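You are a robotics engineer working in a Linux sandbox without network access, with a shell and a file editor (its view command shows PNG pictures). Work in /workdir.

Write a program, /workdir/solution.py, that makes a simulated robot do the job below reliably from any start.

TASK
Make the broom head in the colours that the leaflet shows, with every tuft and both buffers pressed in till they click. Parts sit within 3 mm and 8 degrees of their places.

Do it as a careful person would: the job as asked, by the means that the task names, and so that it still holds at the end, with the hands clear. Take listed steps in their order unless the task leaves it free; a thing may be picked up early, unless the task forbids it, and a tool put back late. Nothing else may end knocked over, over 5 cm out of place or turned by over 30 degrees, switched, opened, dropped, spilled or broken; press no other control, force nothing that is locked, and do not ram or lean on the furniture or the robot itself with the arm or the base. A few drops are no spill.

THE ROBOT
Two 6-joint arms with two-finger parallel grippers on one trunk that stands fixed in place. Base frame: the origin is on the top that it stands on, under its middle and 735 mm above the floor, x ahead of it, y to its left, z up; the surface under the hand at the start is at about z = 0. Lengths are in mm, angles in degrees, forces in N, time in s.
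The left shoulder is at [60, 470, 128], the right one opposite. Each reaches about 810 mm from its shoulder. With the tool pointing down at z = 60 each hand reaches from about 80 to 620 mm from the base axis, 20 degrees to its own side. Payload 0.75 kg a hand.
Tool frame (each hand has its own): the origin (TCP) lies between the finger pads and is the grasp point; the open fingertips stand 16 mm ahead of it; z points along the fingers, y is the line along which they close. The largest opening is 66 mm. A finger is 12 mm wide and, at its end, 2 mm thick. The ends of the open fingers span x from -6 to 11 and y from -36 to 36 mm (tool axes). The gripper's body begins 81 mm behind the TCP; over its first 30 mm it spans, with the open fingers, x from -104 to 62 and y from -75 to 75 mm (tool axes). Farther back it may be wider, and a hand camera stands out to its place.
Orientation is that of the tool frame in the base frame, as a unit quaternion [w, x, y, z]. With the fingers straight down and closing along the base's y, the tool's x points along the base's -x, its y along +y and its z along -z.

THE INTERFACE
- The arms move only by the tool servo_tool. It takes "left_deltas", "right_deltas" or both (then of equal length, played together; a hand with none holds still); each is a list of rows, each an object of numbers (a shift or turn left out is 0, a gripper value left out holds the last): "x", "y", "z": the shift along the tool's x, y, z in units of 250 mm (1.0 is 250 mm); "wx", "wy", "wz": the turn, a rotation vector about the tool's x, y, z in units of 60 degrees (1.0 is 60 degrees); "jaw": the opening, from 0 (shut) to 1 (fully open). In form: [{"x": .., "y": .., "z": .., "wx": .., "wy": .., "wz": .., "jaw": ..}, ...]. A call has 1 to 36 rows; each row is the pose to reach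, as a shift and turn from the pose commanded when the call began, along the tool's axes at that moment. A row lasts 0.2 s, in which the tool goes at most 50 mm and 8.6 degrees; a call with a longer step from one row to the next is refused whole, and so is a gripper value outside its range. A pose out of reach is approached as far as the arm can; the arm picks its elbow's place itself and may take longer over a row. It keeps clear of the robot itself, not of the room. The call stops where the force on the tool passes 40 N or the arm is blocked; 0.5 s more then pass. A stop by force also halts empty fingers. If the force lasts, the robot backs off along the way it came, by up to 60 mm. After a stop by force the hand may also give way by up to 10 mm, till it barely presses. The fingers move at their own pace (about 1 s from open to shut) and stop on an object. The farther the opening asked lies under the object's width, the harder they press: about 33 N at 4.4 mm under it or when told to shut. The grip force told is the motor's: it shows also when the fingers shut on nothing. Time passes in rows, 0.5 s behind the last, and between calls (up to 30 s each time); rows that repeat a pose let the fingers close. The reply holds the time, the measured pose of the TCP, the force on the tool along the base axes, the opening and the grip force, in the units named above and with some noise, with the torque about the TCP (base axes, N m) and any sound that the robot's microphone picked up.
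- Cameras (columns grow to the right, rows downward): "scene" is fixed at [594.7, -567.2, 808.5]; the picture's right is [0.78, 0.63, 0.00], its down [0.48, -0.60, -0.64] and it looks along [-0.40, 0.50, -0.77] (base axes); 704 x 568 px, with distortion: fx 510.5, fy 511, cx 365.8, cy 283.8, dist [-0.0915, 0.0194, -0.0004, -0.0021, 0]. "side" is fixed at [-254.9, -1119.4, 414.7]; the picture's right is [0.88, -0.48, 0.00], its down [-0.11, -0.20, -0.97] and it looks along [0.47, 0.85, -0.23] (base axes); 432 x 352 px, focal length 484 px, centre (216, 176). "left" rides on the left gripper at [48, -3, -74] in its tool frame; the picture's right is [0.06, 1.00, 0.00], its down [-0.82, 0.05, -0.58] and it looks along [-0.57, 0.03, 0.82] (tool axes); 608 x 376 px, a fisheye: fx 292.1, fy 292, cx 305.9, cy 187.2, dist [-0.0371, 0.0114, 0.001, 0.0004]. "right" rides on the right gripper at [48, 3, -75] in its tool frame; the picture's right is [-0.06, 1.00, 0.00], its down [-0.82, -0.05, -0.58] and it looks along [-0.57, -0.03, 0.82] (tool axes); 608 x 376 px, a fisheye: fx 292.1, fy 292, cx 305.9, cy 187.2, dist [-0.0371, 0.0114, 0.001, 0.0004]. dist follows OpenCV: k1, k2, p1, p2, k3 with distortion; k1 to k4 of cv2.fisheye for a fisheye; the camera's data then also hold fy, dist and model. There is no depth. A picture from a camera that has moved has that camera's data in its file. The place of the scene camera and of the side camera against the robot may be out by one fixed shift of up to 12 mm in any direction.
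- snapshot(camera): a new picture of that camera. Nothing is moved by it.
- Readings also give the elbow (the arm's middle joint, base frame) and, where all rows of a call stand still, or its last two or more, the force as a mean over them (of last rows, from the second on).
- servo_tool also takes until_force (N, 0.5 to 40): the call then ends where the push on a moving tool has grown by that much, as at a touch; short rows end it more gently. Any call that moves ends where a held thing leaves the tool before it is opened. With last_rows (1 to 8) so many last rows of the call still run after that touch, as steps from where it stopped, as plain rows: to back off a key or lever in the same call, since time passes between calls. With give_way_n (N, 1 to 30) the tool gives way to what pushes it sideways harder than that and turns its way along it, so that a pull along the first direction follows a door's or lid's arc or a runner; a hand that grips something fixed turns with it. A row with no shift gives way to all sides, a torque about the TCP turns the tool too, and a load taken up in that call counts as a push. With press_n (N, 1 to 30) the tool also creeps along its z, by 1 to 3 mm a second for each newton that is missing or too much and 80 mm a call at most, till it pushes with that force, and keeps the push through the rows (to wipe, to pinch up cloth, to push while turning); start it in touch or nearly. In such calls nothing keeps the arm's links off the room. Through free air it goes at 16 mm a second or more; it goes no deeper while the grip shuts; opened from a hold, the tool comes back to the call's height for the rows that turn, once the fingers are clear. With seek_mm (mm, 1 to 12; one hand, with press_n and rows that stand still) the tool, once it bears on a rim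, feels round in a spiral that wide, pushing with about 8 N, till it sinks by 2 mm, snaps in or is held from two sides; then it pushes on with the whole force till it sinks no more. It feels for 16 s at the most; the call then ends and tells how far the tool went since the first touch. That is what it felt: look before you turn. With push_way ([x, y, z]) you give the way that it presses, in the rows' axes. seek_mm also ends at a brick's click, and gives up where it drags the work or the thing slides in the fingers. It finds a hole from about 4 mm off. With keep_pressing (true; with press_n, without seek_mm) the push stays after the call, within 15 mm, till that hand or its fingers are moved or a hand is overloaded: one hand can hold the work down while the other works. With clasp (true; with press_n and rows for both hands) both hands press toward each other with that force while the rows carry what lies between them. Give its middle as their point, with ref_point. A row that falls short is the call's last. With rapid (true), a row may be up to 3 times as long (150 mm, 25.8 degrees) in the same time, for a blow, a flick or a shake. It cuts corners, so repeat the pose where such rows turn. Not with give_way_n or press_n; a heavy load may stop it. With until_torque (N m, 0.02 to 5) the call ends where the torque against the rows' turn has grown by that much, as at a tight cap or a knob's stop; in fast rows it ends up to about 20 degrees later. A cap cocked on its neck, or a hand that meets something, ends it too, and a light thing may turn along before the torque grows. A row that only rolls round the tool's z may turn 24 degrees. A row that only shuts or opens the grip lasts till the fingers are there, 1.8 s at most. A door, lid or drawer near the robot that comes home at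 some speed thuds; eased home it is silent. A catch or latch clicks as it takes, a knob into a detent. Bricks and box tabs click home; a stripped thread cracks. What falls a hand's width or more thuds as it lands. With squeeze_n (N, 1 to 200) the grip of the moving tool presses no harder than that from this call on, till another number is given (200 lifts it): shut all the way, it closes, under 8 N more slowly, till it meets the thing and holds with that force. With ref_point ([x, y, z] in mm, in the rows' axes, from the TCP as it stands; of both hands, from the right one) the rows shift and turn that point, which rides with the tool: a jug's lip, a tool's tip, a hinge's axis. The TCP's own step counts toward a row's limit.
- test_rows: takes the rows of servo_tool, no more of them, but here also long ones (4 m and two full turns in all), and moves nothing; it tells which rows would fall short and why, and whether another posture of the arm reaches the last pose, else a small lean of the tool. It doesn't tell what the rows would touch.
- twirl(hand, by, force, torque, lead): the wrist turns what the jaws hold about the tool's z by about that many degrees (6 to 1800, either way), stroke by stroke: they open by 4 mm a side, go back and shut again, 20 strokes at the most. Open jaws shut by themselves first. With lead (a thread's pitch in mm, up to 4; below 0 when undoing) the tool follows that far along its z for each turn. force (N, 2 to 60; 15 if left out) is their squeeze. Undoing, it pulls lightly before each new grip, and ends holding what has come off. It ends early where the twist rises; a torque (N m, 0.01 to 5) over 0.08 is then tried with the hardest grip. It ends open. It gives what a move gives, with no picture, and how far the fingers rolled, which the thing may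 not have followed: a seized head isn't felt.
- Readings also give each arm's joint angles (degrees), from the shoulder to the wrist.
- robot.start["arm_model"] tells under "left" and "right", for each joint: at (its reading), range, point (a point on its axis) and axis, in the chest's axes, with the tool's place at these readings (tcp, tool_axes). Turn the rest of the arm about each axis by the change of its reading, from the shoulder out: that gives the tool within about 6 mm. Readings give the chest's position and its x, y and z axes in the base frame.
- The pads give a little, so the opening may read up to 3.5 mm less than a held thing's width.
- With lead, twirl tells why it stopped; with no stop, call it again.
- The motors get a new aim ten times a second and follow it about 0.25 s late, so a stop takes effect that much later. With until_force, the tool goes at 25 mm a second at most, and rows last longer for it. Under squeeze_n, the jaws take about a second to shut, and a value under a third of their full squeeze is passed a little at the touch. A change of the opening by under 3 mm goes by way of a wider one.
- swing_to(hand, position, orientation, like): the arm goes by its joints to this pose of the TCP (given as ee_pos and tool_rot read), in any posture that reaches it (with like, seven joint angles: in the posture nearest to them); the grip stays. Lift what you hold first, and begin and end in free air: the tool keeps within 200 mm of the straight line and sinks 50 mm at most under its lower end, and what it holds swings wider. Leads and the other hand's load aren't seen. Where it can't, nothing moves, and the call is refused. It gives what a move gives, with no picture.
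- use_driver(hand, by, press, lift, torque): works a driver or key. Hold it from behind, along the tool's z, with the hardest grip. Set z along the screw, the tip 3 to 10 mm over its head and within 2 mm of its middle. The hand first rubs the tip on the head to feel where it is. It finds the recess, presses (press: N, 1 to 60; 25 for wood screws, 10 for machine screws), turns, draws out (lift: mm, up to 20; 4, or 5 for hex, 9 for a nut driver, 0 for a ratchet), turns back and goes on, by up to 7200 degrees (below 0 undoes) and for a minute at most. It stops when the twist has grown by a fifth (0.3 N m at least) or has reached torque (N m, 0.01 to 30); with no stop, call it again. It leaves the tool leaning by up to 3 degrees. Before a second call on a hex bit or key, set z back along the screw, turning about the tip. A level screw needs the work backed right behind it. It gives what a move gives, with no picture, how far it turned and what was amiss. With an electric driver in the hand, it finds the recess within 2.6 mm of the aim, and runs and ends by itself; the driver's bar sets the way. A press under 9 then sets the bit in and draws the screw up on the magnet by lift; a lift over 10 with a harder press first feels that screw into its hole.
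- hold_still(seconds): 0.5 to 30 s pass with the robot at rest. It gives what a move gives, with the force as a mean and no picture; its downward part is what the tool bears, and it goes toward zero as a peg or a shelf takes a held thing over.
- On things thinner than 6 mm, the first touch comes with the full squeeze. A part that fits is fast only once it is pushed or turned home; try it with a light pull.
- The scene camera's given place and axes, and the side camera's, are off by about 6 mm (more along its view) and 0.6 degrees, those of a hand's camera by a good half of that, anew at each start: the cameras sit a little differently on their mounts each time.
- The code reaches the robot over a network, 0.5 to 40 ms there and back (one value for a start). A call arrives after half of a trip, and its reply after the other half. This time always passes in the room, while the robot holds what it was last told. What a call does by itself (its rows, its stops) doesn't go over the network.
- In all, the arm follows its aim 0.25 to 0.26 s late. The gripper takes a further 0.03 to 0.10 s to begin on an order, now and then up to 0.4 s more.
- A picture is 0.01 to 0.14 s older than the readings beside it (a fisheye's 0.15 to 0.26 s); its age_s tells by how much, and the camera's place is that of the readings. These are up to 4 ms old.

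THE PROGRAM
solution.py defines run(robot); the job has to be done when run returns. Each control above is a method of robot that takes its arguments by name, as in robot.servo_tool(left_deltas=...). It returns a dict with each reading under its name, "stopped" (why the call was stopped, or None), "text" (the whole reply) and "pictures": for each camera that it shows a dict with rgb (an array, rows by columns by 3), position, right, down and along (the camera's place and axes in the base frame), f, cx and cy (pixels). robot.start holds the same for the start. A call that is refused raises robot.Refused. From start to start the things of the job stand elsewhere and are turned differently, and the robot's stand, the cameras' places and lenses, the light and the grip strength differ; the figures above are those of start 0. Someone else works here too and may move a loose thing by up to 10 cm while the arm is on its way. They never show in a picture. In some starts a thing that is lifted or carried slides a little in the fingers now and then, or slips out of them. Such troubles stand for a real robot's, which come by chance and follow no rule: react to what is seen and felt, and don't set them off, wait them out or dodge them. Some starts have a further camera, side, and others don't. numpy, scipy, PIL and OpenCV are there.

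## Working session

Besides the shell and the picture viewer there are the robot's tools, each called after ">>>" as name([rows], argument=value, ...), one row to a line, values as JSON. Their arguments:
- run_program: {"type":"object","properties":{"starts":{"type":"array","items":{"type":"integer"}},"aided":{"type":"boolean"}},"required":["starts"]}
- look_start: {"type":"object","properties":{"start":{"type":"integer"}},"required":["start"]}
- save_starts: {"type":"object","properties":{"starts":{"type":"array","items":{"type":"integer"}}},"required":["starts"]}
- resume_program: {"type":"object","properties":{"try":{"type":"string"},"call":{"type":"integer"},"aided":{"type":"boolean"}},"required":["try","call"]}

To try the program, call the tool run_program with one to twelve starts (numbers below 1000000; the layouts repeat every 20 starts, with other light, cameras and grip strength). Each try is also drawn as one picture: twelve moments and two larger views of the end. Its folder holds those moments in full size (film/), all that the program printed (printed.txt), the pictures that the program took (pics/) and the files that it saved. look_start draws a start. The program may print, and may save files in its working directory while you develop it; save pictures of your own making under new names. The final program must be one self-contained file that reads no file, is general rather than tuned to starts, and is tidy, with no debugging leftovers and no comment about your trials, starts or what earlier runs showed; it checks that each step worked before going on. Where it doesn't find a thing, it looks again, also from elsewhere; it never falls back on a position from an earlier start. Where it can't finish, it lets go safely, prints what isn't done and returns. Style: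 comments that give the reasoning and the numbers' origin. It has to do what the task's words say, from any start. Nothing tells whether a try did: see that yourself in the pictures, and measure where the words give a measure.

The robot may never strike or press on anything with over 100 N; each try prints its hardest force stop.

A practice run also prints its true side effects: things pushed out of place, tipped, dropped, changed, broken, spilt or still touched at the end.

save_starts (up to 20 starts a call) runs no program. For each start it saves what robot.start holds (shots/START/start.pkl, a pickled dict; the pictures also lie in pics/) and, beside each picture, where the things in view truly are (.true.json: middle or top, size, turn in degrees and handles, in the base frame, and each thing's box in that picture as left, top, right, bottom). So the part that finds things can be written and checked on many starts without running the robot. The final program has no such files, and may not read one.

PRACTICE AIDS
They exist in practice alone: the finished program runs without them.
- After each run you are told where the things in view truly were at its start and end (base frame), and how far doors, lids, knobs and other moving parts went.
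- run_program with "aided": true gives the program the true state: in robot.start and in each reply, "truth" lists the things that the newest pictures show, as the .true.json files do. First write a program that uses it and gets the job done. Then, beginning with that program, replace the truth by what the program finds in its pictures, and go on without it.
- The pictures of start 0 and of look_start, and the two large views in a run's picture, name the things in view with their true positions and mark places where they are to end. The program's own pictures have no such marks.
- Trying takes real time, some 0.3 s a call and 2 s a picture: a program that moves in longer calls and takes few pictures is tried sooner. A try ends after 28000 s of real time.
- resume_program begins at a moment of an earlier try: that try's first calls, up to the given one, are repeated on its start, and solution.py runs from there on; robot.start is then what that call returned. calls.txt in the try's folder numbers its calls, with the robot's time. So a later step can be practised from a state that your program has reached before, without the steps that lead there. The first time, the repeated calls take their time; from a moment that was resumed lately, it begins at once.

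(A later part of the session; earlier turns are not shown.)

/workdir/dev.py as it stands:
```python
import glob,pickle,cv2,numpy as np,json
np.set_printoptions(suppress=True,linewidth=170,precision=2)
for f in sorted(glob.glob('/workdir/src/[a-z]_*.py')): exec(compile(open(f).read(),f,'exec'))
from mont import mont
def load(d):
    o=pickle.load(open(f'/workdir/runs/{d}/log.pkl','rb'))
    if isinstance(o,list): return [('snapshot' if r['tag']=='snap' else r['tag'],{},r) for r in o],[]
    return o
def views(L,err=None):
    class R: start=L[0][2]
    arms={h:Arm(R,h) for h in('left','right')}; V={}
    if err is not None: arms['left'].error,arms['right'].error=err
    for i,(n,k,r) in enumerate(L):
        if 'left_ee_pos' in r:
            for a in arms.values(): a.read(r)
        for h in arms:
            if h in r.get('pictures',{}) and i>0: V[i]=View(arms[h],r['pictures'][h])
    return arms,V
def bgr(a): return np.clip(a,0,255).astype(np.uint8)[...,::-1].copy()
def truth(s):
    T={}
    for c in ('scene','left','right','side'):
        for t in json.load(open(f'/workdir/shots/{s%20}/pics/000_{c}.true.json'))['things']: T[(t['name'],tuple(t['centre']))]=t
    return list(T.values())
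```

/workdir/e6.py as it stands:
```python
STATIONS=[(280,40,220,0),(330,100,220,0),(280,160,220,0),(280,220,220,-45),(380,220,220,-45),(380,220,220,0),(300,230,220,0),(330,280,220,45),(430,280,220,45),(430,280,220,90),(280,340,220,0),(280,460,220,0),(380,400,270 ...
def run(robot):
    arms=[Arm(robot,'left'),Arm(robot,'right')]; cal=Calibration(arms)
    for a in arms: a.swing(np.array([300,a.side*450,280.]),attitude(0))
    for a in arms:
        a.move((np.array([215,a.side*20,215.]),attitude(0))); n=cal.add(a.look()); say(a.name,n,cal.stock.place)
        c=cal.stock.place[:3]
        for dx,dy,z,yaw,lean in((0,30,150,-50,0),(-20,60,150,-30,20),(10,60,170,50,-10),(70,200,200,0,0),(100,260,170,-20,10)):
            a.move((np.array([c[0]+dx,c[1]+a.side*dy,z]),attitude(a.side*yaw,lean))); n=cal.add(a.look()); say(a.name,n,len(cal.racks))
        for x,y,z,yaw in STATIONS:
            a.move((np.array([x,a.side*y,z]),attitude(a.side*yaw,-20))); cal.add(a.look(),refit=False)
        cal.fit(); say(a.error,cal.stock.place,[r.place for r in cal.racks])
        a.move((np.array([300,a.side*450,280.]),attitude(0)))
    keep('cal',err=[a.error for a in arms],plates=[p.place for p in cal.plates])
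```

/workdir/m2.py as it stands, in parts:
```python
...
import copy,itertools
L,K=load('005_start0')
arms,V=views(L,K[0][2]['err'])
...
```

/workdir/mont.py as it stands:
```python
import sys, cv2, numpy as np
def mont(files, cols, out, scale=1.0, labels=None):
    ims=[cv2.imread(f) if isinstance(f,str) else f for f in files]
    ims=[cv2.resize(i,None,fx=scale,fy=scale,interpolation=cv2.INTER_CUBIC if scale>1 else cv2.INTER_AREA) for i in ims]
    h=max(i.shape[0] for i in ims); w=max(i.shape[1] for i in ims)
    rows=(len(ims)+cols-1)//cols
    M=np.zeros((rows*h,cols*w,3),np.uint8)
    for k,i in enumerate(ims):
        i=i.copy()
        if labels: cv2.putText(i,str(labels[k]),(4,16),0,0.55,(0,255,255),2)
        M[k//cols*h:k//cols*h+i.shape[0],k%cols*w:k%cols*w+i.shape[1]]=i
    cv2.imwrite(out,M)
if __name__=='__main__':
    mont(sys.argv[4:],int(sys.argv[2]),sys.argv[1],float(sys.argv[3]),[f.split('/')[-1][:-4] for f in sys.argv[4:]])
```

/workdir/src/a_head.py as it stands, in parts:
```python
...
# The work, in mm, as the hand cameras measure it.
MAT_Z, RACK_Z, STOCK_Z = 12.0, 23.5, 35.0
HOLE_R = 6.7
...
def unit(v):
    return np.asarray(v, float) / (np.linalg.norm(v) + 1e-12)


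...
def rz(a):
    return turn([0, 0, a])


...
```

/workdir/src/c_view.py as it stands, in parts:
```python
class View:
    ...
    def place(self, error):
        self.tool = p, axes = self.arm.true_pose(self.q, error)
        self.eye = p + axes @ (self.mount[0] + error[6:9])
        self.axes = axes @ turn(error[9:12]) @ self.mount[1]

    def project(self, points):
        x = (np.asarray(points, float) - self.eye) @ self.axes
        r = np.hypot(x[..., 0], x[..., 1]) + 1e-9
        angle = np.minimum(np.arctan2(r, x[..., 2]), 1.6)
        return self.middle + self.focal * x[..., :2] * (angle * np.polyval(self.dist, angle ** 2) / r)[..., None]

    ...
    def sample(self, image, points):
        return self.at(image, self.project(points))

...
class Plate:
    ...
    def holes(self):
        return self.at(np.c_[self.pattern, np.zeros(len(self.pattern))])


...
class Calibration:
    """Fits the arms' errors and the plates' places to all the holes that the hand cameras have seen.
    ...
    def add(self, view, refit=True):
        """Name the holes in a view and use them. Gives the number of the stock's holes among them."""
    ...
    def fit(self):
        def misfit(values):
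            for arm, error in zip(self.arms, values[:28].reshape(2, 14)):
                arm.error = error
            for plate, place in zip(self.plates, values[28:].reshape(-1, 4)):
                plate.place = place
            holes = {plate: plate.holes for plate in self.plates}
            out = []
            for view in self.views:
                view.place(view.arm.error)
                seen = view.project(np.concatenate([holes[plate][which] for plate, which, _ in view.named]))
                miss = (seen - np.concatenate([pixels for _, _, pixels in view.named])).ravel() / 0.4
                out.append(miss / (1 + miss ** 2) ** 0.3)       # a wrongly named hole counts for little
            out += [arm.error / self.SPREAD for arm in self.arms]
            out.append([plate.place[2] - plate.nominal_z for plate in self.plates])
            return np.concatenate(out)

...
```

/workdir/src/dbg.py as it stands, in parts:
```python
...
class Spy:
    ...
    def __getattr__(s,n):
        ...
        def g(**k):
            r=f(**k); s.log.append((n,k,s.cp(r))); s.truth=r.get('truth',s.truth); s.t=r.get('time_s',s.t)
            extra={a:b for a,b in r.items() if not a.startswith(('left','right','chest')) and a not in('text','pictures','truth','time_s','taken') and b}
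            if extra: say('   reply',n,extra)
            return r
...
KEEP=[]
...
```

>>> run_program(starts=[1,2,3,5,8,9,11,14,16,17], aided=true)

```text
start 1: the program ran to its end; ended at 161 s after 124 calls; force stops 0; side effects: none; picture: runs/009_start1/film.png
truly, at the start (base frame, mm): cream tuft middle [458.0, 313.0, 52.0], turned -128.0 degrees; cream tuft middle [315.0, 376.0, 40.0], turned 141.0 degrees; cream tuft middle [458.0, -361.0, 52.0], turned -156.0 degrees; cream tuft middle [460.0, 185.0, 52.0], turned -76.0 degrees; cream tuft middle [349.0, 62.0, 52.0], turned -77.0 degrees; cream tuft middle [294.0, 173.0, 52.0], turned -118.0 degrees; golden tuft middle [333.0, -135.0, 52.0], turned 41.0 degrees; golden tuft middle [360.0, -399.0, 52.0], turned 33.0 degrees; golden tuft middle [279.0, -382.0, 52.0], turned -132.0 degrees; golden tuft middle [465.0, -254.0, 52.0], turned 70.0 degrees; dark brown tuft middle [307.0, 238.0, 52.0], turned 71.0 degrees; dark brown tuft middle [327.0, -196.0, 52.0], turned 62.0 degrees; dark brown tuft middle [465.0, -121.0, 52.0], turned 85.0 degrees; dark brown tuft middle [468.0, 258.0, 52.0], turned 156.0 degrees; rubber buffer middle [374.0, -25.0, 20.0], turned 46.0 degrees; rubber buffer middle [289.0, -270.0, 20.0], turned -107.0 degrees
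truly, at the end (base frame, mm): cream tuft middle [458.0, 313.0, 52.0], turned -128.0 degrees; cream tuft middle [315.0, 376.0, 40.0], turned 141.0 degrees; cream tuft middle [458.0, -361.0, 52.0], turned -156.0 degrees; cream tuft middle [460.0, 185.0, 52.0], turned -76.0 degrees; cream tuft middle [349.0, 62.0, 52.0], turned -77.0 degrees; cream tuft middle [294.0, 173.0, 52.0], turned -118.0 degrees; golden tuft middle [333.0, -135.0, 52.0], turned 41.0 degrees; golden tuft middle [360.0, -399.0, 52.0], turned 33.0 degrees; golden tuft middle [279.0, -382.0, 52.0], turned -132.0 degrees; golden tuft middle [465.0, -254.0, 52.0], turned 70.0 degrees; dark brown tuft middle [307.0, 238.0, 52.0], turned 71.0 degrees; dark brown tuft middle [327.0, -196.0, 52.0], turned 62.0 degrees; dark brown tuft middle [465.0, -121.0, 52.0], turned 85.0 degrees; dark brown tuft middle [468.0, 258.0, 52.0], turned 156.0 degrees; rubber buffer middle [374.0, -25.0, 20.0], turned 46.0 degrees; rubber buffer middle [289.0, -270.0, 20.0], turned -107.0 degrees

start 2: the program ran to its end; ended at 163 s after 124 calls; force stops 0; side effects: none; picture: runs/009_start2/film.png
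truly, at the start (base frame, mm): cream tuft middle [315.0, 30.0, 52.0], turned -79.0 degrees; cream tuft middle [290.0, 110.0, 52.0], turned 170.0 degrees; cream tuft middle [408.0, -75.0, 52.0], turned 79.0 degrees; cream tuft middle [435.0, 35.0, 52.0], turned 156.0 degrees; cream tuft middle [454.0, 342.0, 52.0], turned 130.0 degrees; cream tuft middle [321.0, 452.0, 25.0], turned 166.0 degrees; golden tuft middle [416.0, -357.0, 52.0], turned -175.0 degrees; golden tuft middle [273.0, -348.0, 52.0], turned -45.0 degrees; golden tuft middle [506.0, -305.0, 10.0], turned -104.0 degrees; golden tuft middle [375.0, 78.0, 52.0], turned 131.0 degrees; dark brown tuft middle [430.0, 267.0, 52.0], turned 114.0 degrees; dark brown tuft middle [346.0, -71.0, 52.0], turned 156.0 degrees; dark brown tuft middle [411.0, -278.0, 52.0], turned 69.0 degrees; dark brown tuft middle [225.0, 237.0, 52.0], turned 134.0 degrees; rubber buffer middle [428.0, -199.0, 20.0], turned -149.0 degrees; rubber buffer middle [437.0, 94.0, 20.0], turned 83.0 degrees
truly, at the end (base frame, mm): cream tuft middle [315.0, 30.0, 52.0], turned -79.0 degrees; cream tuft middle [290.0, 110.0, 52.0], turned 170.0 degrees; cream tuft middle [408.0, -75.0, 52.0], turned 79.0 degrees; cream tuft middle [435.0, 35.0, 52.0], turned 156.0 degrees; cream tuft middle [454.0, 342.0, 52.0], turned 130.0 degrees; cream tuft middle [321.0, 452.0, 25.0], turned 166.0 degrees; golden tuft middle [416.0, -357.0, 52.0], turned -175.0 degrees; golden tuft middle [273.0, -348.0, 52.0], turned -45.0 degrees; golden tuft middle [506.0, -305.0, 10.0], turned -104.0 degrees; golden tuft middle [375.0, 78.0, 52.0], turned 131.0 degrees; dark brown tuft middle [430.0, 267.0, 52.0], turned 114.0 degrees; dark brown tuft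 middle [346.0, -71.0, 52.0], turned 156.0 degrees; dark brown tuft middle [411.0, -278.0, 52.0], turned 69.0 degrees; dark brown tuft middle [225.0, 237.0, 52.0], turned 134.0 degrees; rubber buffer middle [428.0, -199.0, 20.0], turned -149.0 degrees; rubber buffer middle [437.0, 94.0, 20.0], turned 83.0 degrees

start 3: the program ran to its end; ended at 162 s after 124 calls; force stops 0; side effects: none; picture: runs/009_start3/film.png
truly, at the start (base frame, mm): cream tuft middle [487.0, 211.0, 52.0], turned -67.0 degrees; cream tuft middle [484.0, 343.0, 52.0], turned -44.0 degrees; cream tuft middle [327.0, -199.0, 52.0], turned 157.0 degrees; cream tuft middle [471.0, 126.0, 52.0], turned -55.0 degrees; cream tuft middle [448.0, 414.0, 52.0], turned 27.0 degrees; cream tuft middle [309.0, 393.0, 52.0], turned -132.0 degrees; golden tuft middle [302.0, -382.0, 10.0], turned -2.0 degrees; golden tuft middle [416.0, -11.0, 52.0], turned 68.0 degrees; golden tuft middle [354.0, 34.0, 52.0], turned 53.0 degrees; golden tuft middle [475.0, -173.0, 52.0], turned 92.0 degrees; dark brown tuft middle [272.0, 268.0, 52.0], turned -97.0 degrees; dark brown tuft middle [415.0, 80.0, 52.0], turned -34.0 degrees; dark brown tuft middle [489.0, -104.0, 52.0], turned -31.0 degrees; dark brown tuft middle [259.0, 400.0, 52.0], turned -53.0 degrees; rubber buffer middle [414.0, 154.0, 20.0], turned -115.0 degrees; rubber buffer middle [273.0, -189.0, 20.0], turned -20.0 degrees
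truly, at the end (base frame, mm): cream tuft middle [487.0, 211.0, 52.0], turned -67.0 degrees; cream tuft middle [484.0, 343.0, 52.0], turned -44.0 degrees; cream tuft middle [327.0, -199.0, 52.0], turned 157.0 degrees; cream tuft middle [471.0, 126.0, 52.0], turned -55.0 degrees; cream tuft middle [448.0, 414.0, 52.0], turned 27.0 degrees; cream tuft middle [309.0, 393.0, 52.0], turned -132.0 degrees; golden tuft middle [302.0, -382.0, 10.0], turned -2.0 degrees; golden tuft middle [416.0, -11.0, 52.0], turned 68.0 degrees; golden tuft middle [354.0, 34.0, 52.0], turned 53.0 degrees; golden tuft middle [475.0, -173.0, 52.0], turned 92.0 degrees; dark brown tuft middle [272.0, 268.0, 52.0], turned -97.0 degrees; dark brown tuft middle [415.0, 80.0, 52.0], turned -34.0 degrees; dark brown tuft middle [489.0, -104.0, 52.0], turned -31.0 degrees; dark brown tuft middle [259.0, 400.0, 52.0], turned -53.0 degrees; rubber buffer middle [414.0, 154.0, 20.0], turned -115.0 degrees; rubber buffer middle [273.0, -189.0, 20.0], turned -20.0 degrees

start 5: the program ran to its end; ended at 165 s after 124 calls; force stops 0; side effects: none; picture: runs/009_start5/film.png
truly, at the start (base frame, mm): cream tuft middle [443.0, -7.0, 52.0], turned -91.0 degrees; cream tuft middle [367.0, 428.0, 52.0], turned -38.0 degrees; cream tuft middle [487.0, 161.0, 52.0], turned 18.0 degrees; cream tuft middle [272.0, 387.0, 52.0], turned 135.0 degrees; cream tuft middle [339.0, 65.0, 52.0], turned -139.0 degrees; cream tuft middle [316.0, 472.0, 40.0], turned 95.0 degrees; golden tuft middle [477.0, -76.0, 52.0], turned -22.0 degrees; golden tuft middle [375.0, 1.0, 52.0], turned 37.0 degrees; golden tuft middle [281.0, -215.0, 52.0], turned 69.0 degrees; golden tuft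 middle [439.0, -314.0, 52.0], turned 46.0 degrees; dark brown tuft middle [313.0, 308.0, 52.0], turned -2.0 degrees; dark brown tuft middle [449.0, -188.0, 52.0], turned 36.0 degrees; dark brown tuft middle [268.0, -304.0, 52.0], turned -114.0 degrees; dark brown tuft middle [456.0, 224.0, 52.0], turned -31.0 degrees; rubber buffer middle [269.0, 275.0, 20.0], turned -86.0 degrees; rubber buffer middle [457.0, 41.0, 20.0], turned 89.0 degrees
truly, at the end (base frame, mm): cream tuft middle [443.0, -7.0, 52.0], turned -91.0 degrees; cream tuft middle [367.0, 428.0, 52.0], turned -38.0 degrees; cream tuft middle [487.0, 161.0, 52.0], turned 18.0 degrees; cream tuft middle [272.0, 387.0, 52.0], turned 135.0 degrees; cream tuft middle [339.0, 65.0, 52.0], turned -139.0 degrees; cream tuft middle [316.0, 472.0, 40.0], turned 95.0 degrees; golden tuft middle [477.0, -76.0, 52.0], turned -22.0 degrees; golden tuft middle [375.0, 1.0, 52.0], turned 37.0 degrees; golden tuft middle [281.0, -215.0, 52.0], turned 69.0 degrees; golden tuft middle [439.0, -314.0, 52.0], turned 46.0 degrees; dark brown tuft middle [313.0, 308.0, 52.0], turned -2.0 degrees; dark brown tuft middle [449.0, -188.0, 52.0], turned 36.0 degrees; dark brown tuft middle [268.0, -304.0, 52.0], turned -114.0 degrees; dark brown tuft middle [456.0, 224.0, 52.0], turned -31.0 degrees; rubber buffer middle [269.0, 275.0, 20.0], turned -86.0 degrees; rubber buffer middle [457.0, 41.0, 20.0], turned 89.0 degrees

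start 8: the program ran to its end; ended at 159 s after 124 calls; force stops 0; side effects: none; picture: runs/009_start8/film.png
truly, at the start (base frame, mm): cream tuft middle [236.0, 342.0, 52.0], turned -118.0 degrees; cream tuft middle [407.0, 346.0, 52.0], turned -173.0 degrees; cream tuft middle [299.0, -342.0, 40.0], turned -75.0 degrees; cream tuft middle [373.0, 73.0, 52.0], turned 160.0 degrees; cream tuft middle [218.0, 391.0, 52.0], turned -117.0 degrees; cream tuft middle [436.0, 287.0, 52.0], turned 21.0 degrees; golden tuft middle [436.0, -119.0, 52.0], turned -48.0 degrees; golden tuft middle [423.0, -178.0, 52.0], turned -134.0 degrees; golden tuft middle [256.0, -251.0, 52.0], turned 67.0 degrees; golden tuft middle [254.0, -305.0, 52.0], turned 2.0 degrees; dark brown tuft middle [506.0, 344.0, 10.0], turned -91.0 degrees; dark brown tuft middle [346.0, -43.0, 52.0], turned -23.0 degrees; dark brown tuft middle [207.0, -227.0, 52.0], turned -68.0 degrees; dark brown tuft middle [383.0, 157.0, 52.0], turned -65.0 degrees; rubber buffer middle [430.0, -19.0, 20.0], turned 77.0 degrees; rubber buffer middle [296.0, 42.0, 20.0], turned -119.0 degrees
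truly, at the end (base frame, mm): cream tuft middle [236.0, 342.0, 52.0], turned -118.0 degrees; cream tuft middle [407.0, 346.0, 52.0], turned -173.0 degrees; cream tuft middle [299.0, -342.0, 40.0], turned -75.0 degrees; cream tuft middle [373.0, 73.0, 52.0], turned 160.0 degrees; cream tuft middle [218.0, 391.0, 52.0], turned -117.0 degrees; cream tuft middle [436.0, 287.0, 52.0], turned 21.0 degrees; golden tuft middle [436.0, -119.0, 52.0], turned -48.0 degrees; golden tuft middle [423.0, -178.0, 52.0], turned -134.0 degrees; golden tuft middle [256.0, -251.0, 52.0], turned 67.0 degrees; golden tuft middle [254.0, -305.0, 52.0], turned 2.0 degrees; dark brown tuft middle [506.0, 344.0, 10.0], turned -91.0 degrees; dark brown tuft middle [346.0, -43.0, 52.0], turned -23.0 degrees; dark brown tuft middle [207.0, -227.0, 52.0], turned -68.0 degrees; dark brown tuft middle [383.0, 157.0, 52.0], turned -65.0 degrees; rubber buffer middle [430.0, -19.0, 20.0], turned 77.0 degrees; rubber buffer middle [296.0, 42.0, 20.0], turned -119.0 degrees

start 9: the program ran to its end; ended at 160 s after 124 calls; force stops 0; side effects: none; picture: runs/009_start9/film.png
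truly, at the start (base frame, mm): cream tuft middle [452.0, 340.0, 52.0], turned -78.0 degrees; cream tuft middle [361.0, 122.0, 52.0], turned 134.0 degrees; cream tuft middle [228.0, -289.0, 52.0], turned 108.0 degrees; cream tuft middle [400.0, 395.0, 52.0], turned -144.0 degrees; cream tuft middle [391.0, 336.0, 52.0], turned -155.0 degrees; cream tuft middle [408.0, -68.0, 52.0], turned -6.0 degrees; golden tuft middle [279.0, 15.0, 52.0], turned -84.0 degrees; golden tuft middle [276.0, -153.0, 52.0], turned 132.0 degrees; golden tuft middle [424.0, -225.0, 52.0], turned 25.0 degrees; golden tuft middle [223.0, -220.0, 52.0], turned -64.0 degrees; dark brown tuft middle [415.0, 151.0, 52.0], turned 148.0 degrees; dark brown tuft middle [278.0, -268.0, 52.0], turned 126.0 degrees; dark brown tuft middle [418.0, -176.0, 52.0], turned -169.0 degrees; dark brown tuft middle [434.0, 77.0, 52.0], turned 123.0 degrees; rubber buffer middle [342.0, 16.0, 20.0], turned 40.0 degrees; rubber buffer middle [429.0, 19.0, 20.0], turned -80.0 degrees
truly, at the end (base frame, mm): cream tuft middle [452.0, 340.0, 52.0], turned -78.0 degrees; cream tuft middle [361.0, 122.0, 52.0], turned 134.0 degrees; cream tuft middle [228.0, -289.0, 52.0], turned 108.0 degrees; cream tuft middle [400.0, 395.0, 52.0], turned -144.0 degrees; cream tuft middle [391.0, 336.0, 52.0], turned -155.0 degrees; cream tuft middle [408.0, -68.0, 52.0], turned -6.0 degrees; golden tuft middle [279.0, 15.0, 52.0], turned -84.0 degrees; golden tuft middle [276.0, -153.0, 52.0], turned 132.0 degrees; golden tuft middle [424.0, -225.0, 52.0], turned 25.0 degrees; golden tuft middle [223.0, -220.0, 52.0], turned -64.0 degrees; dark brown tuft middle [415.0, 151.0, 52.0], turned 148.0 degrees; dark brown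 tuft middle [278.0, -268.0, 52.0], turned 126.0 degrees; dark brown tuft middle [418.0, -176.0, 52.0], turned -169.0 degrees; dark brown tuft middle [434.0, 77.0, 52.0], turned 123.0 degrees; rubber buffer middle [342.0, 16.0, 20.0], turned 40.0 degrees; rubber buffer middle [429.0, 19.0, 20.0], turned -80.0 degrees

start 11: the program ran to its end; ended at 157 s after 124 calls; force stops 0; side effects: none; picture: runs/009_start11/film.png
truly, at the start (base frame, mm): cream tuft middle [331.0, -43.0, 52.0], turned -78.0 degrees; cream tuft middle [283.0, 235.0, 52.0], turned -170.0 degrees; cream tuft middle [343.0, -481.0, 10.0], turned 177.0 degrees; cream tuft middle [477.0, 304.0, 52.0], turned 84.0 degrees; cream tuft middle [446.0, 242.0, 52.0], turned 148.0 degrees; cream tuft middle [362.0, 362.0, 52.0], turned -2.0 degrees; golden tuft middle [453.0, -311.0, 52.0], turned -23.0 degrees; golden tuft middle [441.0, 53.0, 52.0], turned 66.0 degrees; golden tuft middle [439.0, 1.0, 52.0], turned -99.0 degrees; golden tuft middle [366.0, -111.0, 52.0], turned 22.0 degrees; dark brown tuft middle [478.0, 174.0, 52.0], turned -59.0 degrees; dark brown tuft middle [355.0, -235.0, 52.0], turned -2.0 degrees; dark brown tuft middle [484.0, -32.0, 52.0], turned 21.0 degrees; dark brown tuft middle [466.0, 109.0, 52.0], turned -148.0 degrees; rubber buffer middle [481.0, -146.0, 20.0], turned 22.0 degrees; rubber buffer middle [449.0, -82.0, 20.0], turned -176.0 degrees
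truly, at the end (base frame, mm): cream tuft middle [331.0, -43.0, 52.0], turned -78.0 degrees; cream tuft middle [283.0, 235.0, 52.0], turned -170.0 degrees; cream tuft middle [343.0, -481.0, 10.0], turned 177.0 degrees; cream tuft middle [477.0, 304.0, 52.0], turned 84.0 degrees; cream tuft middle [446.0, 242.0, 52.0], turned 148.0 degrees; cream tuft middle [362.0, 362.0, 52.0], turned -2.0 degrees; golden tuft middle [453.0, -311.0, 52.0], turned -23.0 degrees; golden tuft middle [441.0, 53.0, 52.0], turned 66.0 degrees; golden tuft middle [439.0, 1.0, 52.0], turned -99.0 degrees; golden tuft middle [366.0, -111.0, 52.0], turned 22.0 degrees; dark brown tuft middle [478.0, 174.0, 52.0], turned -59.0 degrees; dark brown tuft middle [355.0, -235.0, 52.0], turned -2.0 degrees; dark brown tuft middle [484.0, -32.0, 52.0], turned 21.0 degrees; dark brown tuft middle [466.0, 109.0, 52.0], turned -148.0 degrees; rubber buffer middle [481.0, -146.0, 20.0], turned 22.0 degrees; rubber buffer middle [449.0, -82.0, 20.0], turned -176.0 degrees

start 14: the program ran to its end; ended at 163 s after 124 calls; force stops 0; side effects: none; picture: runs/009_start14/film.png
truly, at the start (base frame, mm): cream tuft middle [330.0, 71.0, 52.0], turned -76.0 degrees; cream tuft middle [456.0, 285.0, 52.0], turned -85.0 degrees; cream tuft middle [459.0, -315.0, 52.0], turned -56.0 degrees; cream tuft middle [401.0, 448.0, 52.0], turned -60.0 degrees; cream tuft middle [456.0, 224.0, 52.0], turned -18.0 degrees; cream tuft middle [344.0, 476.0, 40.0], turned 80.0 degrees; golden tuft middle [341.0, -15.0, 52.0], turned -82.0 degrees; golden tuft middle [433.0, 169.0, 52.0], turned 173.0 degrees; golden tuft middle [289.0, -148.0, 52.0], turned 149.0 degrees; golden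 tuft middle [463.0, -161.0, 52.0], turned -102.0 degrees; dark brown tuft middle [406.0, 24.0, 52.0], turned 121.0 degrees; dark brown tuft middle [276.0, -219.0, 52.0], turned -97.0 degrees; dark brown tuft middle [308.0, -322.0, 52.0], turned 41.0 degrees; dark brown tuft middle [292.0, 277.0, 52.0], turned 50.0 degrees; rubber buffer middle [430.0, 87.0, 20.0], turned -153.0 degrees; rubber buffer middle [330.0, 142.0, 20.0], turned -98.0 degrees
truly, at the end (base frame, mm): cream tuft middle [330.0, 71.0, 52.0], turned -76.0 degrees; cream tuft middle [456.0, 285.0, 52.0], turned -85.0 degrees; cream tuft middle [459.0, -315.0, 52.0], turned -56.0 degrees; cream tuft middle [401.0, 448.0, 52.0], turned -60.0 degrees; cream tuft middle [456.0, 224.0, 52.0], turned -18.0 degrees; cream tuft middle [344.0, 476.0, 40.0], turned 80.0 degrees; golden tuft middle [341.0, -15.0, 52.0], turned -82.0 degrees; golden tuft middle [433.0, 169.0, 52.0], turned 173.0 degrees; golden tuft middle [289.0, -148.0, 52.0], turned 149.0 degrees; golden tuft middle [463.0, -161.0, 52.0], turned -102.0 degrees; dark brown tuft middle [406.0, 24.0, 52.0], turned 121.0 degrees; dark brown tuft middle [276.0, -219.0, 52.0], turned -97.0 degrees; dark brown tuft middle [308.0, -322.0, 52.0], turned 41.0 degrees; dark brown tuft middle [292.0, 277.0, 52.0], turned 50.0 degrees; rubber buffer middle [430.0, 87.0, 20.0], turned -153.0 degrees; rubber buffer middle [330.0, 142.0, 20.0], turned -98.0 degrees

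start 16: the program ran to its end; ended at 165 s after 124 calls; force stops 0; side effects: none; picture: runs/009_start16/film.png
truly, at the start (base frame, mm): cream tuft middle [404.0, 281.0, 52.0], turned 103.0 degrees; cream tuft middle [387.0, 78.0, 52.0], turned 121.0 degrees; cream tuft middle [373.0, -376.0, 52.0], turned -75.0 degrees; cream tuft middle [369.0, 10.0, 52.0], turned -127.0 degrees; cream tuft middle [249.0, 398.0, 52.0], turned -146.0 degrees; cream tuft middle [352.0, 371.0, 52.0], turned 86.0 degrees; golden tuft middle [422.0, -312.0, 52.0], turned -2.0 degrees; golden tuft middle [417.0, -245.0, 52.0], turned -41.0 degrees; golden tuft middle [418.0, -137.0, 52.0], turned -73.0 degrees; golden tuft middle [335.0, -87.0, 52.0], turned 90.0 degrees; dark brown tuft middle [415.0, 328.0, 52.0], turned -148.0 degrees; dark brown tuft middle [320.0, -431.0, 10.0], turned 168.0 degrees; dark brown tuft middle [248.0, -204.0, 52.0], turned 23.0 degrees; dark brown tuft middle [437.0, 128.0, 52.0], turned 24.0 degrees; rubber buffer middle [252.0, 327.0, 20.0], turned 53.0 degrees; rubber buffer middle [243.0, 250.0, 20.0], turned 129.0 degrees
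truly, at the end (base frame, mm): cream tuft middle [404.0, 281.0, 52.0], turned 103.0 degrees; cream tuft middle [387.0, 78.0, 52.0], turned 121.0 degrees; cream tuft middle [373.0, -376.0, 52.0], turned -75.0 degrees; cream tuft middle [369.0, 10.0, 52.0], turned -127.0 degrees; cream tuft middle [249.0, 398.0, 52.0], turned -146.0 degrees; cream tuft middle [352.0, 371.0, 52.0], turned 86.0 degrees; golden tuft middle [422.0, -312.0, 52.0], turned -2.0 degrees; golden tuft middle [417.0, -245.0, 52.0], turned -41.0 degrees; golden tuft middle [418.0, -137.0, 52.0], turned -73.0 degrees; golden tuft middle [335.0, -87.0, 52.0], turned 90.0 degrees; dark brown tuft middle [415.0, 328.0, 52.0], turned -148.0 degrees; dark brown tuft middle [320.0, -431.0, 10.0], turned 168.0 degrees; dark brown tuft middle [248.0, -204.0, 52.0], turned 23.0 degrees; dark brown tuft middle [437.0, 128.0, 52.0], turned 24.0 degrees; rubber buffer middle [252.0, 327.0, 20.0], turned 53.0 degrees; rubber buffer middle [243.0, 250.0, 20.0], turned 129.0 degrees

start 17: the program ran to its end; ended at 160 s after 124 calls; force stops 0; side effects: none; picture: runs/009_start17/film.png
truly, at the start (base frame, mm): cream tuft middle [412.0, -139.0, 52.0], turned 32.0 degrees; cream tuft middle [369.0, 402.0, 27.0], turned -168.0 degrees; cream tuft middle [433.0, -52.0, 52.0], turned -178.0 degrees; cream tuft middle [250.0, 280.0, 52.0], turned -117.0 degrees; cream tuft middle [435.0, 312.0, 52.0], turned 66.0 degrees; cream tuft middle [293.0, 356.0, 52.0], turned -177.0 degrees; golden tuft middle [360.0, -49.0, 52.0], turned 97.0 degrees; golden tuft middle [361.0, 66.0, 52.0], turned -117.0 degrees; golden tuft middle [441.0, -297.0, 52.0], turned 152.0 degrees;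 golden tuft middle [430.0, 52.0, 52.0], turned -44.0 degrees; dark brown tuft middle [412.0, 217.0, 52.0], turned 13.0 degrees; dark brown tuft middle [250.0, -241.0, 52.0], turned 122.0 degrees; dark brown tuft middle [413.0, -186.0, 52.0], turned -159.0 degrees; dark brown tuft middle [418.0, 151.0, 52.0], turned 146.0 degrees; rubber buffer middle [318.0, -124.0, 20.0], turned -161.0 degrees; rubber buffer middle [252.0, -296.0, 20.0], turned -96.0 degrees
truly, at the end (base frame, mm): cream tuft middle [412.0, -139.0, 52.0], turned 32.0 degrees; cream tuft middle [369.0, 402.0, 27.0], turned -168.0 degrees; cream tuft middle [433.0, -52.0, 52.0], turned -178.0 degrees; cream tuft middle [250.0, 280.0, 52.0], turned -117.0 degrees; cream tuft middle [435.0, 312.0, 52.0], turned 66.0 degrees; cream tuft middle [293.0, 356.0, 52.0], turned -177.0 degrees; golden tuft middle [360.0, -49.0, 52.0], turned 97.0 degrees; golden tuft middle [361.0, 66.0, 52.0], turned -117.0 degrees; golden tuft middle [441.0, -297.0, 52.0], turned 152.0 degrees; golden tuft middle [430.0, 52.0, 52.0], turned -44.0 degrees; dark brown tuft middle [412.0, 217.0, 52.0], turned 13.0 degrees; dark brown tuft middle [250.0, -241.0, 52.0], turned 122.0 degrees; dark brown tuft middle [413.0, -186.0, 52.0], turned -159.0 degrees; dark brown tuft middle [418.0, 151.0, 52.0], turned 146.0 degrees; rubber buffer middle [318.0, -124.0, 20.0], turned -161.0 degrees; rubber buffer middle [252.0, -296.0, 20.0], turned -96.0 degrees
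```

```bash
cd /workdir
for s in 1 2 3 5 8 9 11 14 16 17; do echo "$s: $(awk 'NR==7||NR==14' runs/009_start$s/say.txt | cut -d' ' -f17- | tail -1 | cut -c1-200)"; done
python3 - <<'E'
from dev import *
L,K=load('009_start2')
arms,V=views(L,K[0][2]['err'])
ids=sorted(V); print(ids)
sel=ids[6:20:2]+ids[27:40:3]
mont([bgr(V[i].rgb) for i in sel],3,'v/a.png',0.8,sel)
E
```

```text
1: [259.96, -38.72, 36.85, -1.1] [array([389.08209527, 189.0223993 ,  25.75062188,  -1.02067303]), array([ 380.36076574, -270.89018484,   23.75417543,   -1.13070491])]
2: 
3: [259.94, 62.96, 36.64, -0.5] [array([386.78237414, 291.66939825,  23.74812431,  -0.50329858]), array([ 382.74358604, -168.10998106,   24.69445084,   -0.57580964])]
5: [254.57, 64.54, 36.85, 0.02] [array([3.79143862e+02, 2.94506719e+02, 2.43250979e+01, 7.44339758e-02]), array([ 3.79167279e+02, -1.65395939e+02,  2.42143213e+01, -1.15891163e-01])]
8: [210.62, 63.8, 36.29, 0.27] [array([334.18828311, 294.33194802,  24.37947067,   0.33421255]), array([ 3.36485087e+02, -1.65558941e+02,  2.48601277e+01,  1.96629780e-01])]
9: 
11: [262.5, -34.36, 36.23, 0.52] [array([385.10885604, 196.62510051,  23.47377222,   0.57007343]), array([ 389.38307546, -263.01551087,   23.08335486,    0.48034528])]
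14: [257.77, 63.89, 37.98, 0.04] [array([3.82288900e+02, 2.94102472e+02, 2.69362229e+01, 9.86825488e-02]), array([ 3.82048446e+02, -1.66149866e+02,  2.68832476e+01, -1.84709839e-01])]
16: [202.41, 15.61, 37.54, 0.41] [array([325.35478538, 246.10879339,  25.42341477,   0.46635183]), array([ 328.61269804, -213.04360368,   24.7409074 ,    0.35685515])]
17: [213.43, -37.76, 34.2, -0.78] [array([342.21445484, 191.22744029,  22.66424225,  -0.93241116]), array([ 335.90887332, -269.94183252,   21.77050373,   -0.76765496])]
[5, 8, 11, 14, 17, 20, 23, 26, 29, 32, 35, 38, 41, 44, 47, 50, 53, 56, 59, 62, 66, 69, 72, 75, 78, 81, 84, 87, 90, 93, 96, 99, 102, 105, 108, 111, 114, 117, 120, 123]
```

View /workdir/v/a.png

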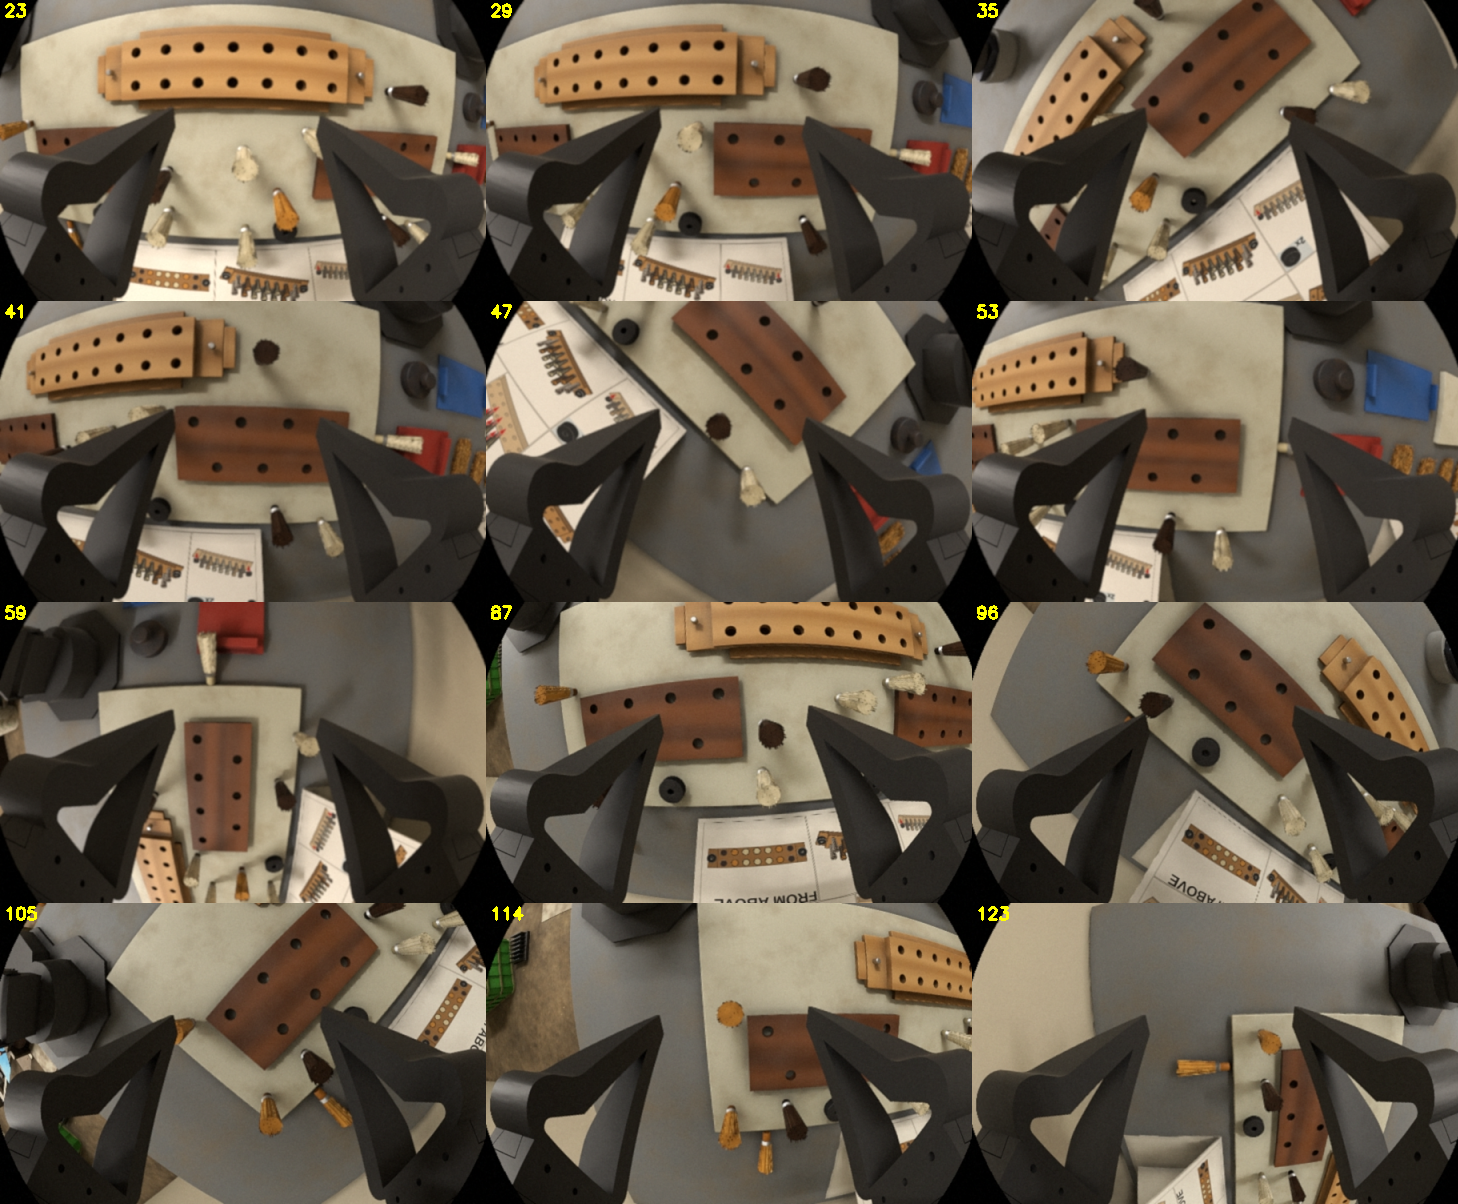

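```bash
cd /workdir && for s in 2 9; do cut -c1-260 runs/009_start$s/say.txt | sed -n '5,8p;13,20p'; done; python3 - <<'E'
from dev import *
L,K=load('005_start0')
arms,V=views(L,K[0][2]['err'])
out=[]
for i in (52,55):
    v=V[i]; k=[k for k in K if k[0]==i][0][2]; tip,ax=k['tip'],k['axis']
    side=unit(np.cross(ax,v.eye-tip)); h,s=np.meshgrid(np.arange(90,-10,-.1),np.arange(-20,20,.1),indexing='ij')
    im=bgr(v.sample(v.rgb,tip+h[...,None]*ax+s[...,None]*side))
    for hh in range(0,90,10): cv2.line(im,(0,int((90-hh)*10)),(40,int((90-hh)*10)),(0,255,0),1); cv2.putText(im,str(hh),(2,int((90-hh)*10)-3),0,.5,(0,255,0))
    for ss in range(-15,16,5): cv2.line(im,(200+ss*10,960),(200+ss*10,1000),(0,255,0),1)
    out.append(im)
mont(out,2,'v/a.png')
E
```

```text
5 8s left 14 [229.44, 26.08, 35.08, 2.3]
6 10s    reply servo_tool {'head pan, tilt': [6.3, 57.1]}
7 11s    reply hold_still {'head pan, tilt': [6.3, 57.1]}
8 11s left 10 0
13 20s    reply hold_still {'head pan, tilt': [6.3, 57.1]}
14 20s left 9 1
15 23s    reply servo_tool {'head pan, tilt': [6.3, 57.1]}
16 24s    reply hold_still {'head pan, tilt': [6.3, 57.1]}
17 24s left 7 1
18 26s    reply servo_tool {'head pan, tilt': [6.3, 57.1]}
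19 26s    reply hold_still {'head pan, tilt': [6.3, 57.1]}
20 26s left 8 1
5 8s left 14 [214.57, 7.9, 35.04, 0.41]
6 10s    reply servo_tool {'head pan, tilt': [0.6, 57.9]}
7 11s    reply hold_still {'head pan, tilt': [0.6, 57.9]}
8 11s left 9 0
13 20s    reply hold_still {'head pan, tilt': [0.6, 57.9]}
14 20s left 8 1
15 23s    reply servo_tool {'head pan, tilt': [0.6, 57.9]}
16 24s    reply hold_still {'head pan, tilt': [0.6, 57.9]}
17 24s left 7 1
18 26s    reply servo_tool {'head pan, tilt': [0.6, 57.9]}
19 27s    reply hold_still {'head pan, tilt': [0.6, 57.9]}
20 27s left 6 1
```

View /workdir/v/a.png

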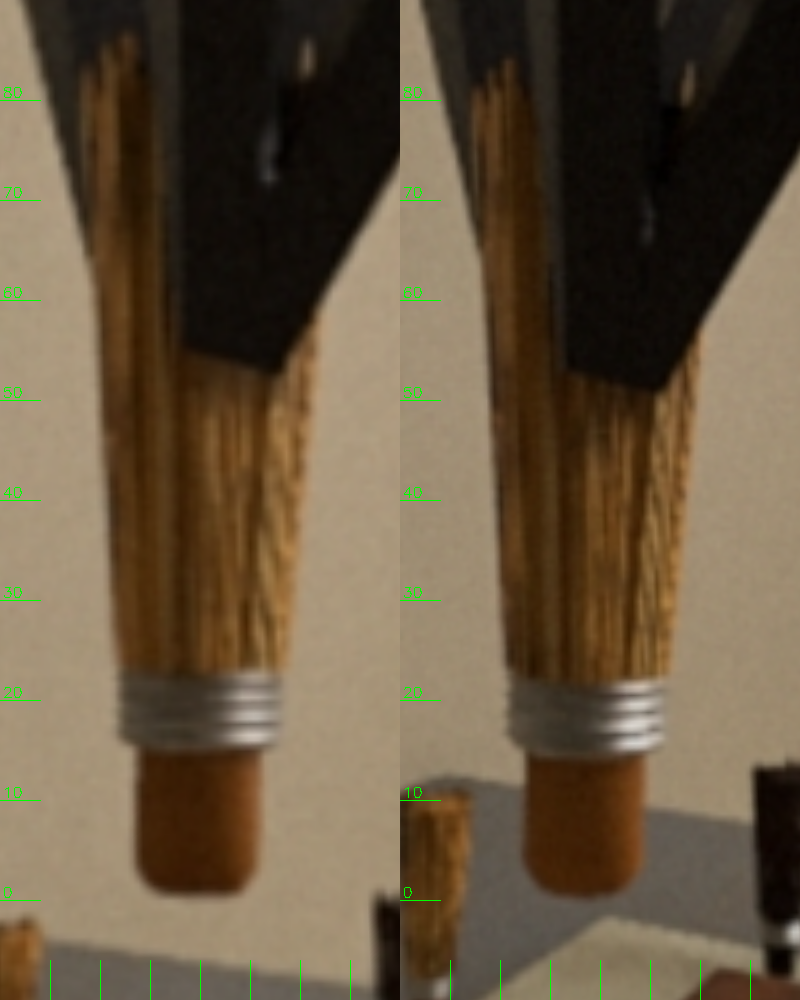

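```bash
cd /workdir && sed -i "s/'time_s','taken')/'time_s','taken','head pan, tilt','stops so far')/" src/dbg.py && sed -i 's/MAT_Z, RACK_Z, STOCK_Z = 12.0, 23.5, 35.0/MAT_Z, RACK_Z, STOCK_Z = 12.0, 24.0, 36.0/' src/a_head.py && sed -i 's/out.append(\[plate.place\[2\] - plate.nominal_z for plate in self.plates\])/out.append([(plate.place[2] - plate.nominal_z) \/ 0.05 for plate in self.plates])/' src/c_view.py && cat > recal.py <<'E'
from dev import *
import sys,time
for s in sys.argv[1:]:
    L,K=load(s); arms,V=views(L); cal=Calibration(list(arms.values())); t=time.time()
    for n,i in enumerate(sorted(V)):
        V[i].place(V[i].arm.error); cal.add(V[i],refit=n%20<6)
        if n%20==19: cal.fit()
    res=[np.linalg.norm(v.project(p.holes[w])-px,axis=1) for v in cal.views for p,w,px in v.named]; res=np.concatenate(res)
    print(s,len(res),'px',np.median(res).round(2),np.percentile(res,95).round(2),cal.stock.place,[(rz(-cal.stock.place[3])@(r.place[:3]-cal.stock.place[:3])).round(1).tolist() for r in cal.racks],'%.0fs'%(time.time()-t))
    print('   ',*[a.error for a in arms.values()],sep='\n    ')
    pickle.dump(dict(err=[a.error for a in arms.values()],plates=[p.place for p in cal.plates]),open(f'/tmp/cal_{s}.pkl','wb'))
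E
(python3 recal.py 009_start{1,2,3,5,8} > /tmp/o1 & python3 recal.py 009_start{9,11,14,16,17} > /tmp/o2; wait); cat /tmp/o1 /tmp/o2 | grep -v '^ *$'
```

```text
009_start1 452 px 0.22 0.51 [260.04 -38.97  36.01  -1.11] [[124.9, 230.2, -12.0], [124.7, -229.9, -12.0]] 19s
    [-1.22  0.26 -0.49  0.36 -2.23  0.45 -0.22 -0.58 -2.5   0.04 -0.1  -0.01 -0.07 -0.12]
    [-1.3   0.15  0.19  0.51  2.2   0.78  7.47 -0.99 -6.02 -0.04 -0.41  0.    0.16 -0.  ]
009_start2 452 px 0.45 1.22 [212.79  17.55  36.02  -0.34] [[126.1, 230.3, -12.1], [126.2, -230.4, -12.1]] 31s
    [-2.43  0.62 -0.14  6.17 -2.6   0.39  4.43 -1.31 -1.82  0.02 -0.18  0.04 -0.17 -0.12]
    [-0.71 -0.13  0.14  1.83 -0.83  3.43  1.35  0.14 -0.54  0.41 -0.02  0.14 -0.32  0.03]
009_start3 397 px 0.19 0.44 [260.01  63.02  36.04  -0.49] [[124.8, 229.8, -12.1], [124.8, -230.1, -12.0]] 18s
    [-0.61  0.27  0.04  0.05 -1.38 -8.03 -2.72 -0.05  4.61  0.19 -0.18 -0.23  0.12 -0.1 ]
    [-0.22  0.42 -0.57 -1.1   2.2  -0.7   0.07 -0.17  3.02  0.06 -0.22 -0.02 -0.08  0.05]
009_start5 456 px 0.23 0.5 [254.54  64.66  36.04   0.02] [[124.6, 229.9, -12.1], [124.5, -230.0, -12.0]] 21s
    [ 0.78 -0.08  0.14 -2.31  1.29 -1.    2.96  2.39 -0.85  0.25  0.15 -0.06  0.13 -0.03]
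    [-0.24 -0.08  0.23  1.    1.28  0.95 -1.38  0.66 -0.62  0.43 -0.47  0.    0.14  0.1 ]
009_start8 429 px 0.22 0.49 [210.74  63.84  35.98   0.27] [[124.6, 229.9, -12.0], [124.8, -229.9, -12.0]] 19s
    [ 1.37 -0.18  0.27 -3.54 -0.22  1.81 -7.12 -3.65  1.53 -0.1  -0.05  0.06  0.14 -0.02]
    [ 0.88  0.22 -0.22 -2.06 -0.27 -3.43 -3.59 -4.38  8.01 -0.07 -0.27 -0.13 -0.12  0.07]
009_start9 432 px 0.21 0.56 [212.03  12.86  36.04  -0.42] [[124.8, 230.0, -12.0], [124.9, -229.7, -12.1]] 19s
    [ 0.09  0.14 -0.25 -1.55 -1.34  0.86  1.71  4.57 -2.39 -0.13 -0.2  -0.03  0.04 -0.04]
    [-0.14  0.24  0.38 -0.9  -0.66 -1.54 -0.8   2.55  1.54 -0.12 -0.19 -0.08  0.15  0.09]
009_start11 418 px 0.2 0.5 [262.31 -34.31  36.06   0.52] [[124.7, 229.9, -12.1], [124.8, -229.8, -12.1]] 21s
    [ 1.15  0.02  0.08 -2.    0.55  2.93  0.2   2.16 -4.31  0.07 -0.1   0.06  0.13  0.05]
    [-0.05  0.04  0.28  1.46 -2.67 -1.81 -1.01 -0.4   0.39  0.17  0.14 -0.05  0.25 -0.06]
009_start14 450 px 0.32 0.86 [258.25  63.95  35.96   0.05] [[124.7, 230.2, -11.9], [124.1, -230.1, -11.9]] 26s
    [ 1.31 -0.06 -0.04 -3.69  0.64 -1.39 -0.1   1.15 -2.32  0.2   0.11 -0.08 -0.12 -0.16]
    [-0.63 -0.07 -0.24  1.21  1.71 -1.1  -2.16 -0.68  2.63 -0.21 -0.08 -0.06 -0.11  0.02]
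009_start16 467 px 0.3 0.63 [202.54  15.55  36.04   0.42] [[124.6, 229.6, -12.0], [124.5, -229.7, -12.1]] 22s
    [ 1.82 -0.24  0.33 -4.03  2.51 -0.6  -0.1   1.02 -6.82  0.33  0.21 -0.04  0.35 -0.08]
    [-0.13  0.01  0.17  1.66  1.19 -0.27  4.15 -1.29 -3.4   0.05 -0.21 -0.04  0.27  0.07]
009_start17 440 px 0.34 0.93 [212.91 -38.13  36.    -0.77] [[125.8, 230.6, -12.0], [125.5, -230.4, -12.0]] 22s
    [-1.03  0.72 -0.96  1.07 -2.47 -0.6   1.82 -1.33 -0.13 -0.4  -0.02  0.03 -0.45 -0.19]
    [ 0.26  0.26 -0.13 -3.15  0.94 -4.36 -4.33  3.19  4.89  0.14  0.19 -0.07 -0.14  0.02]
```

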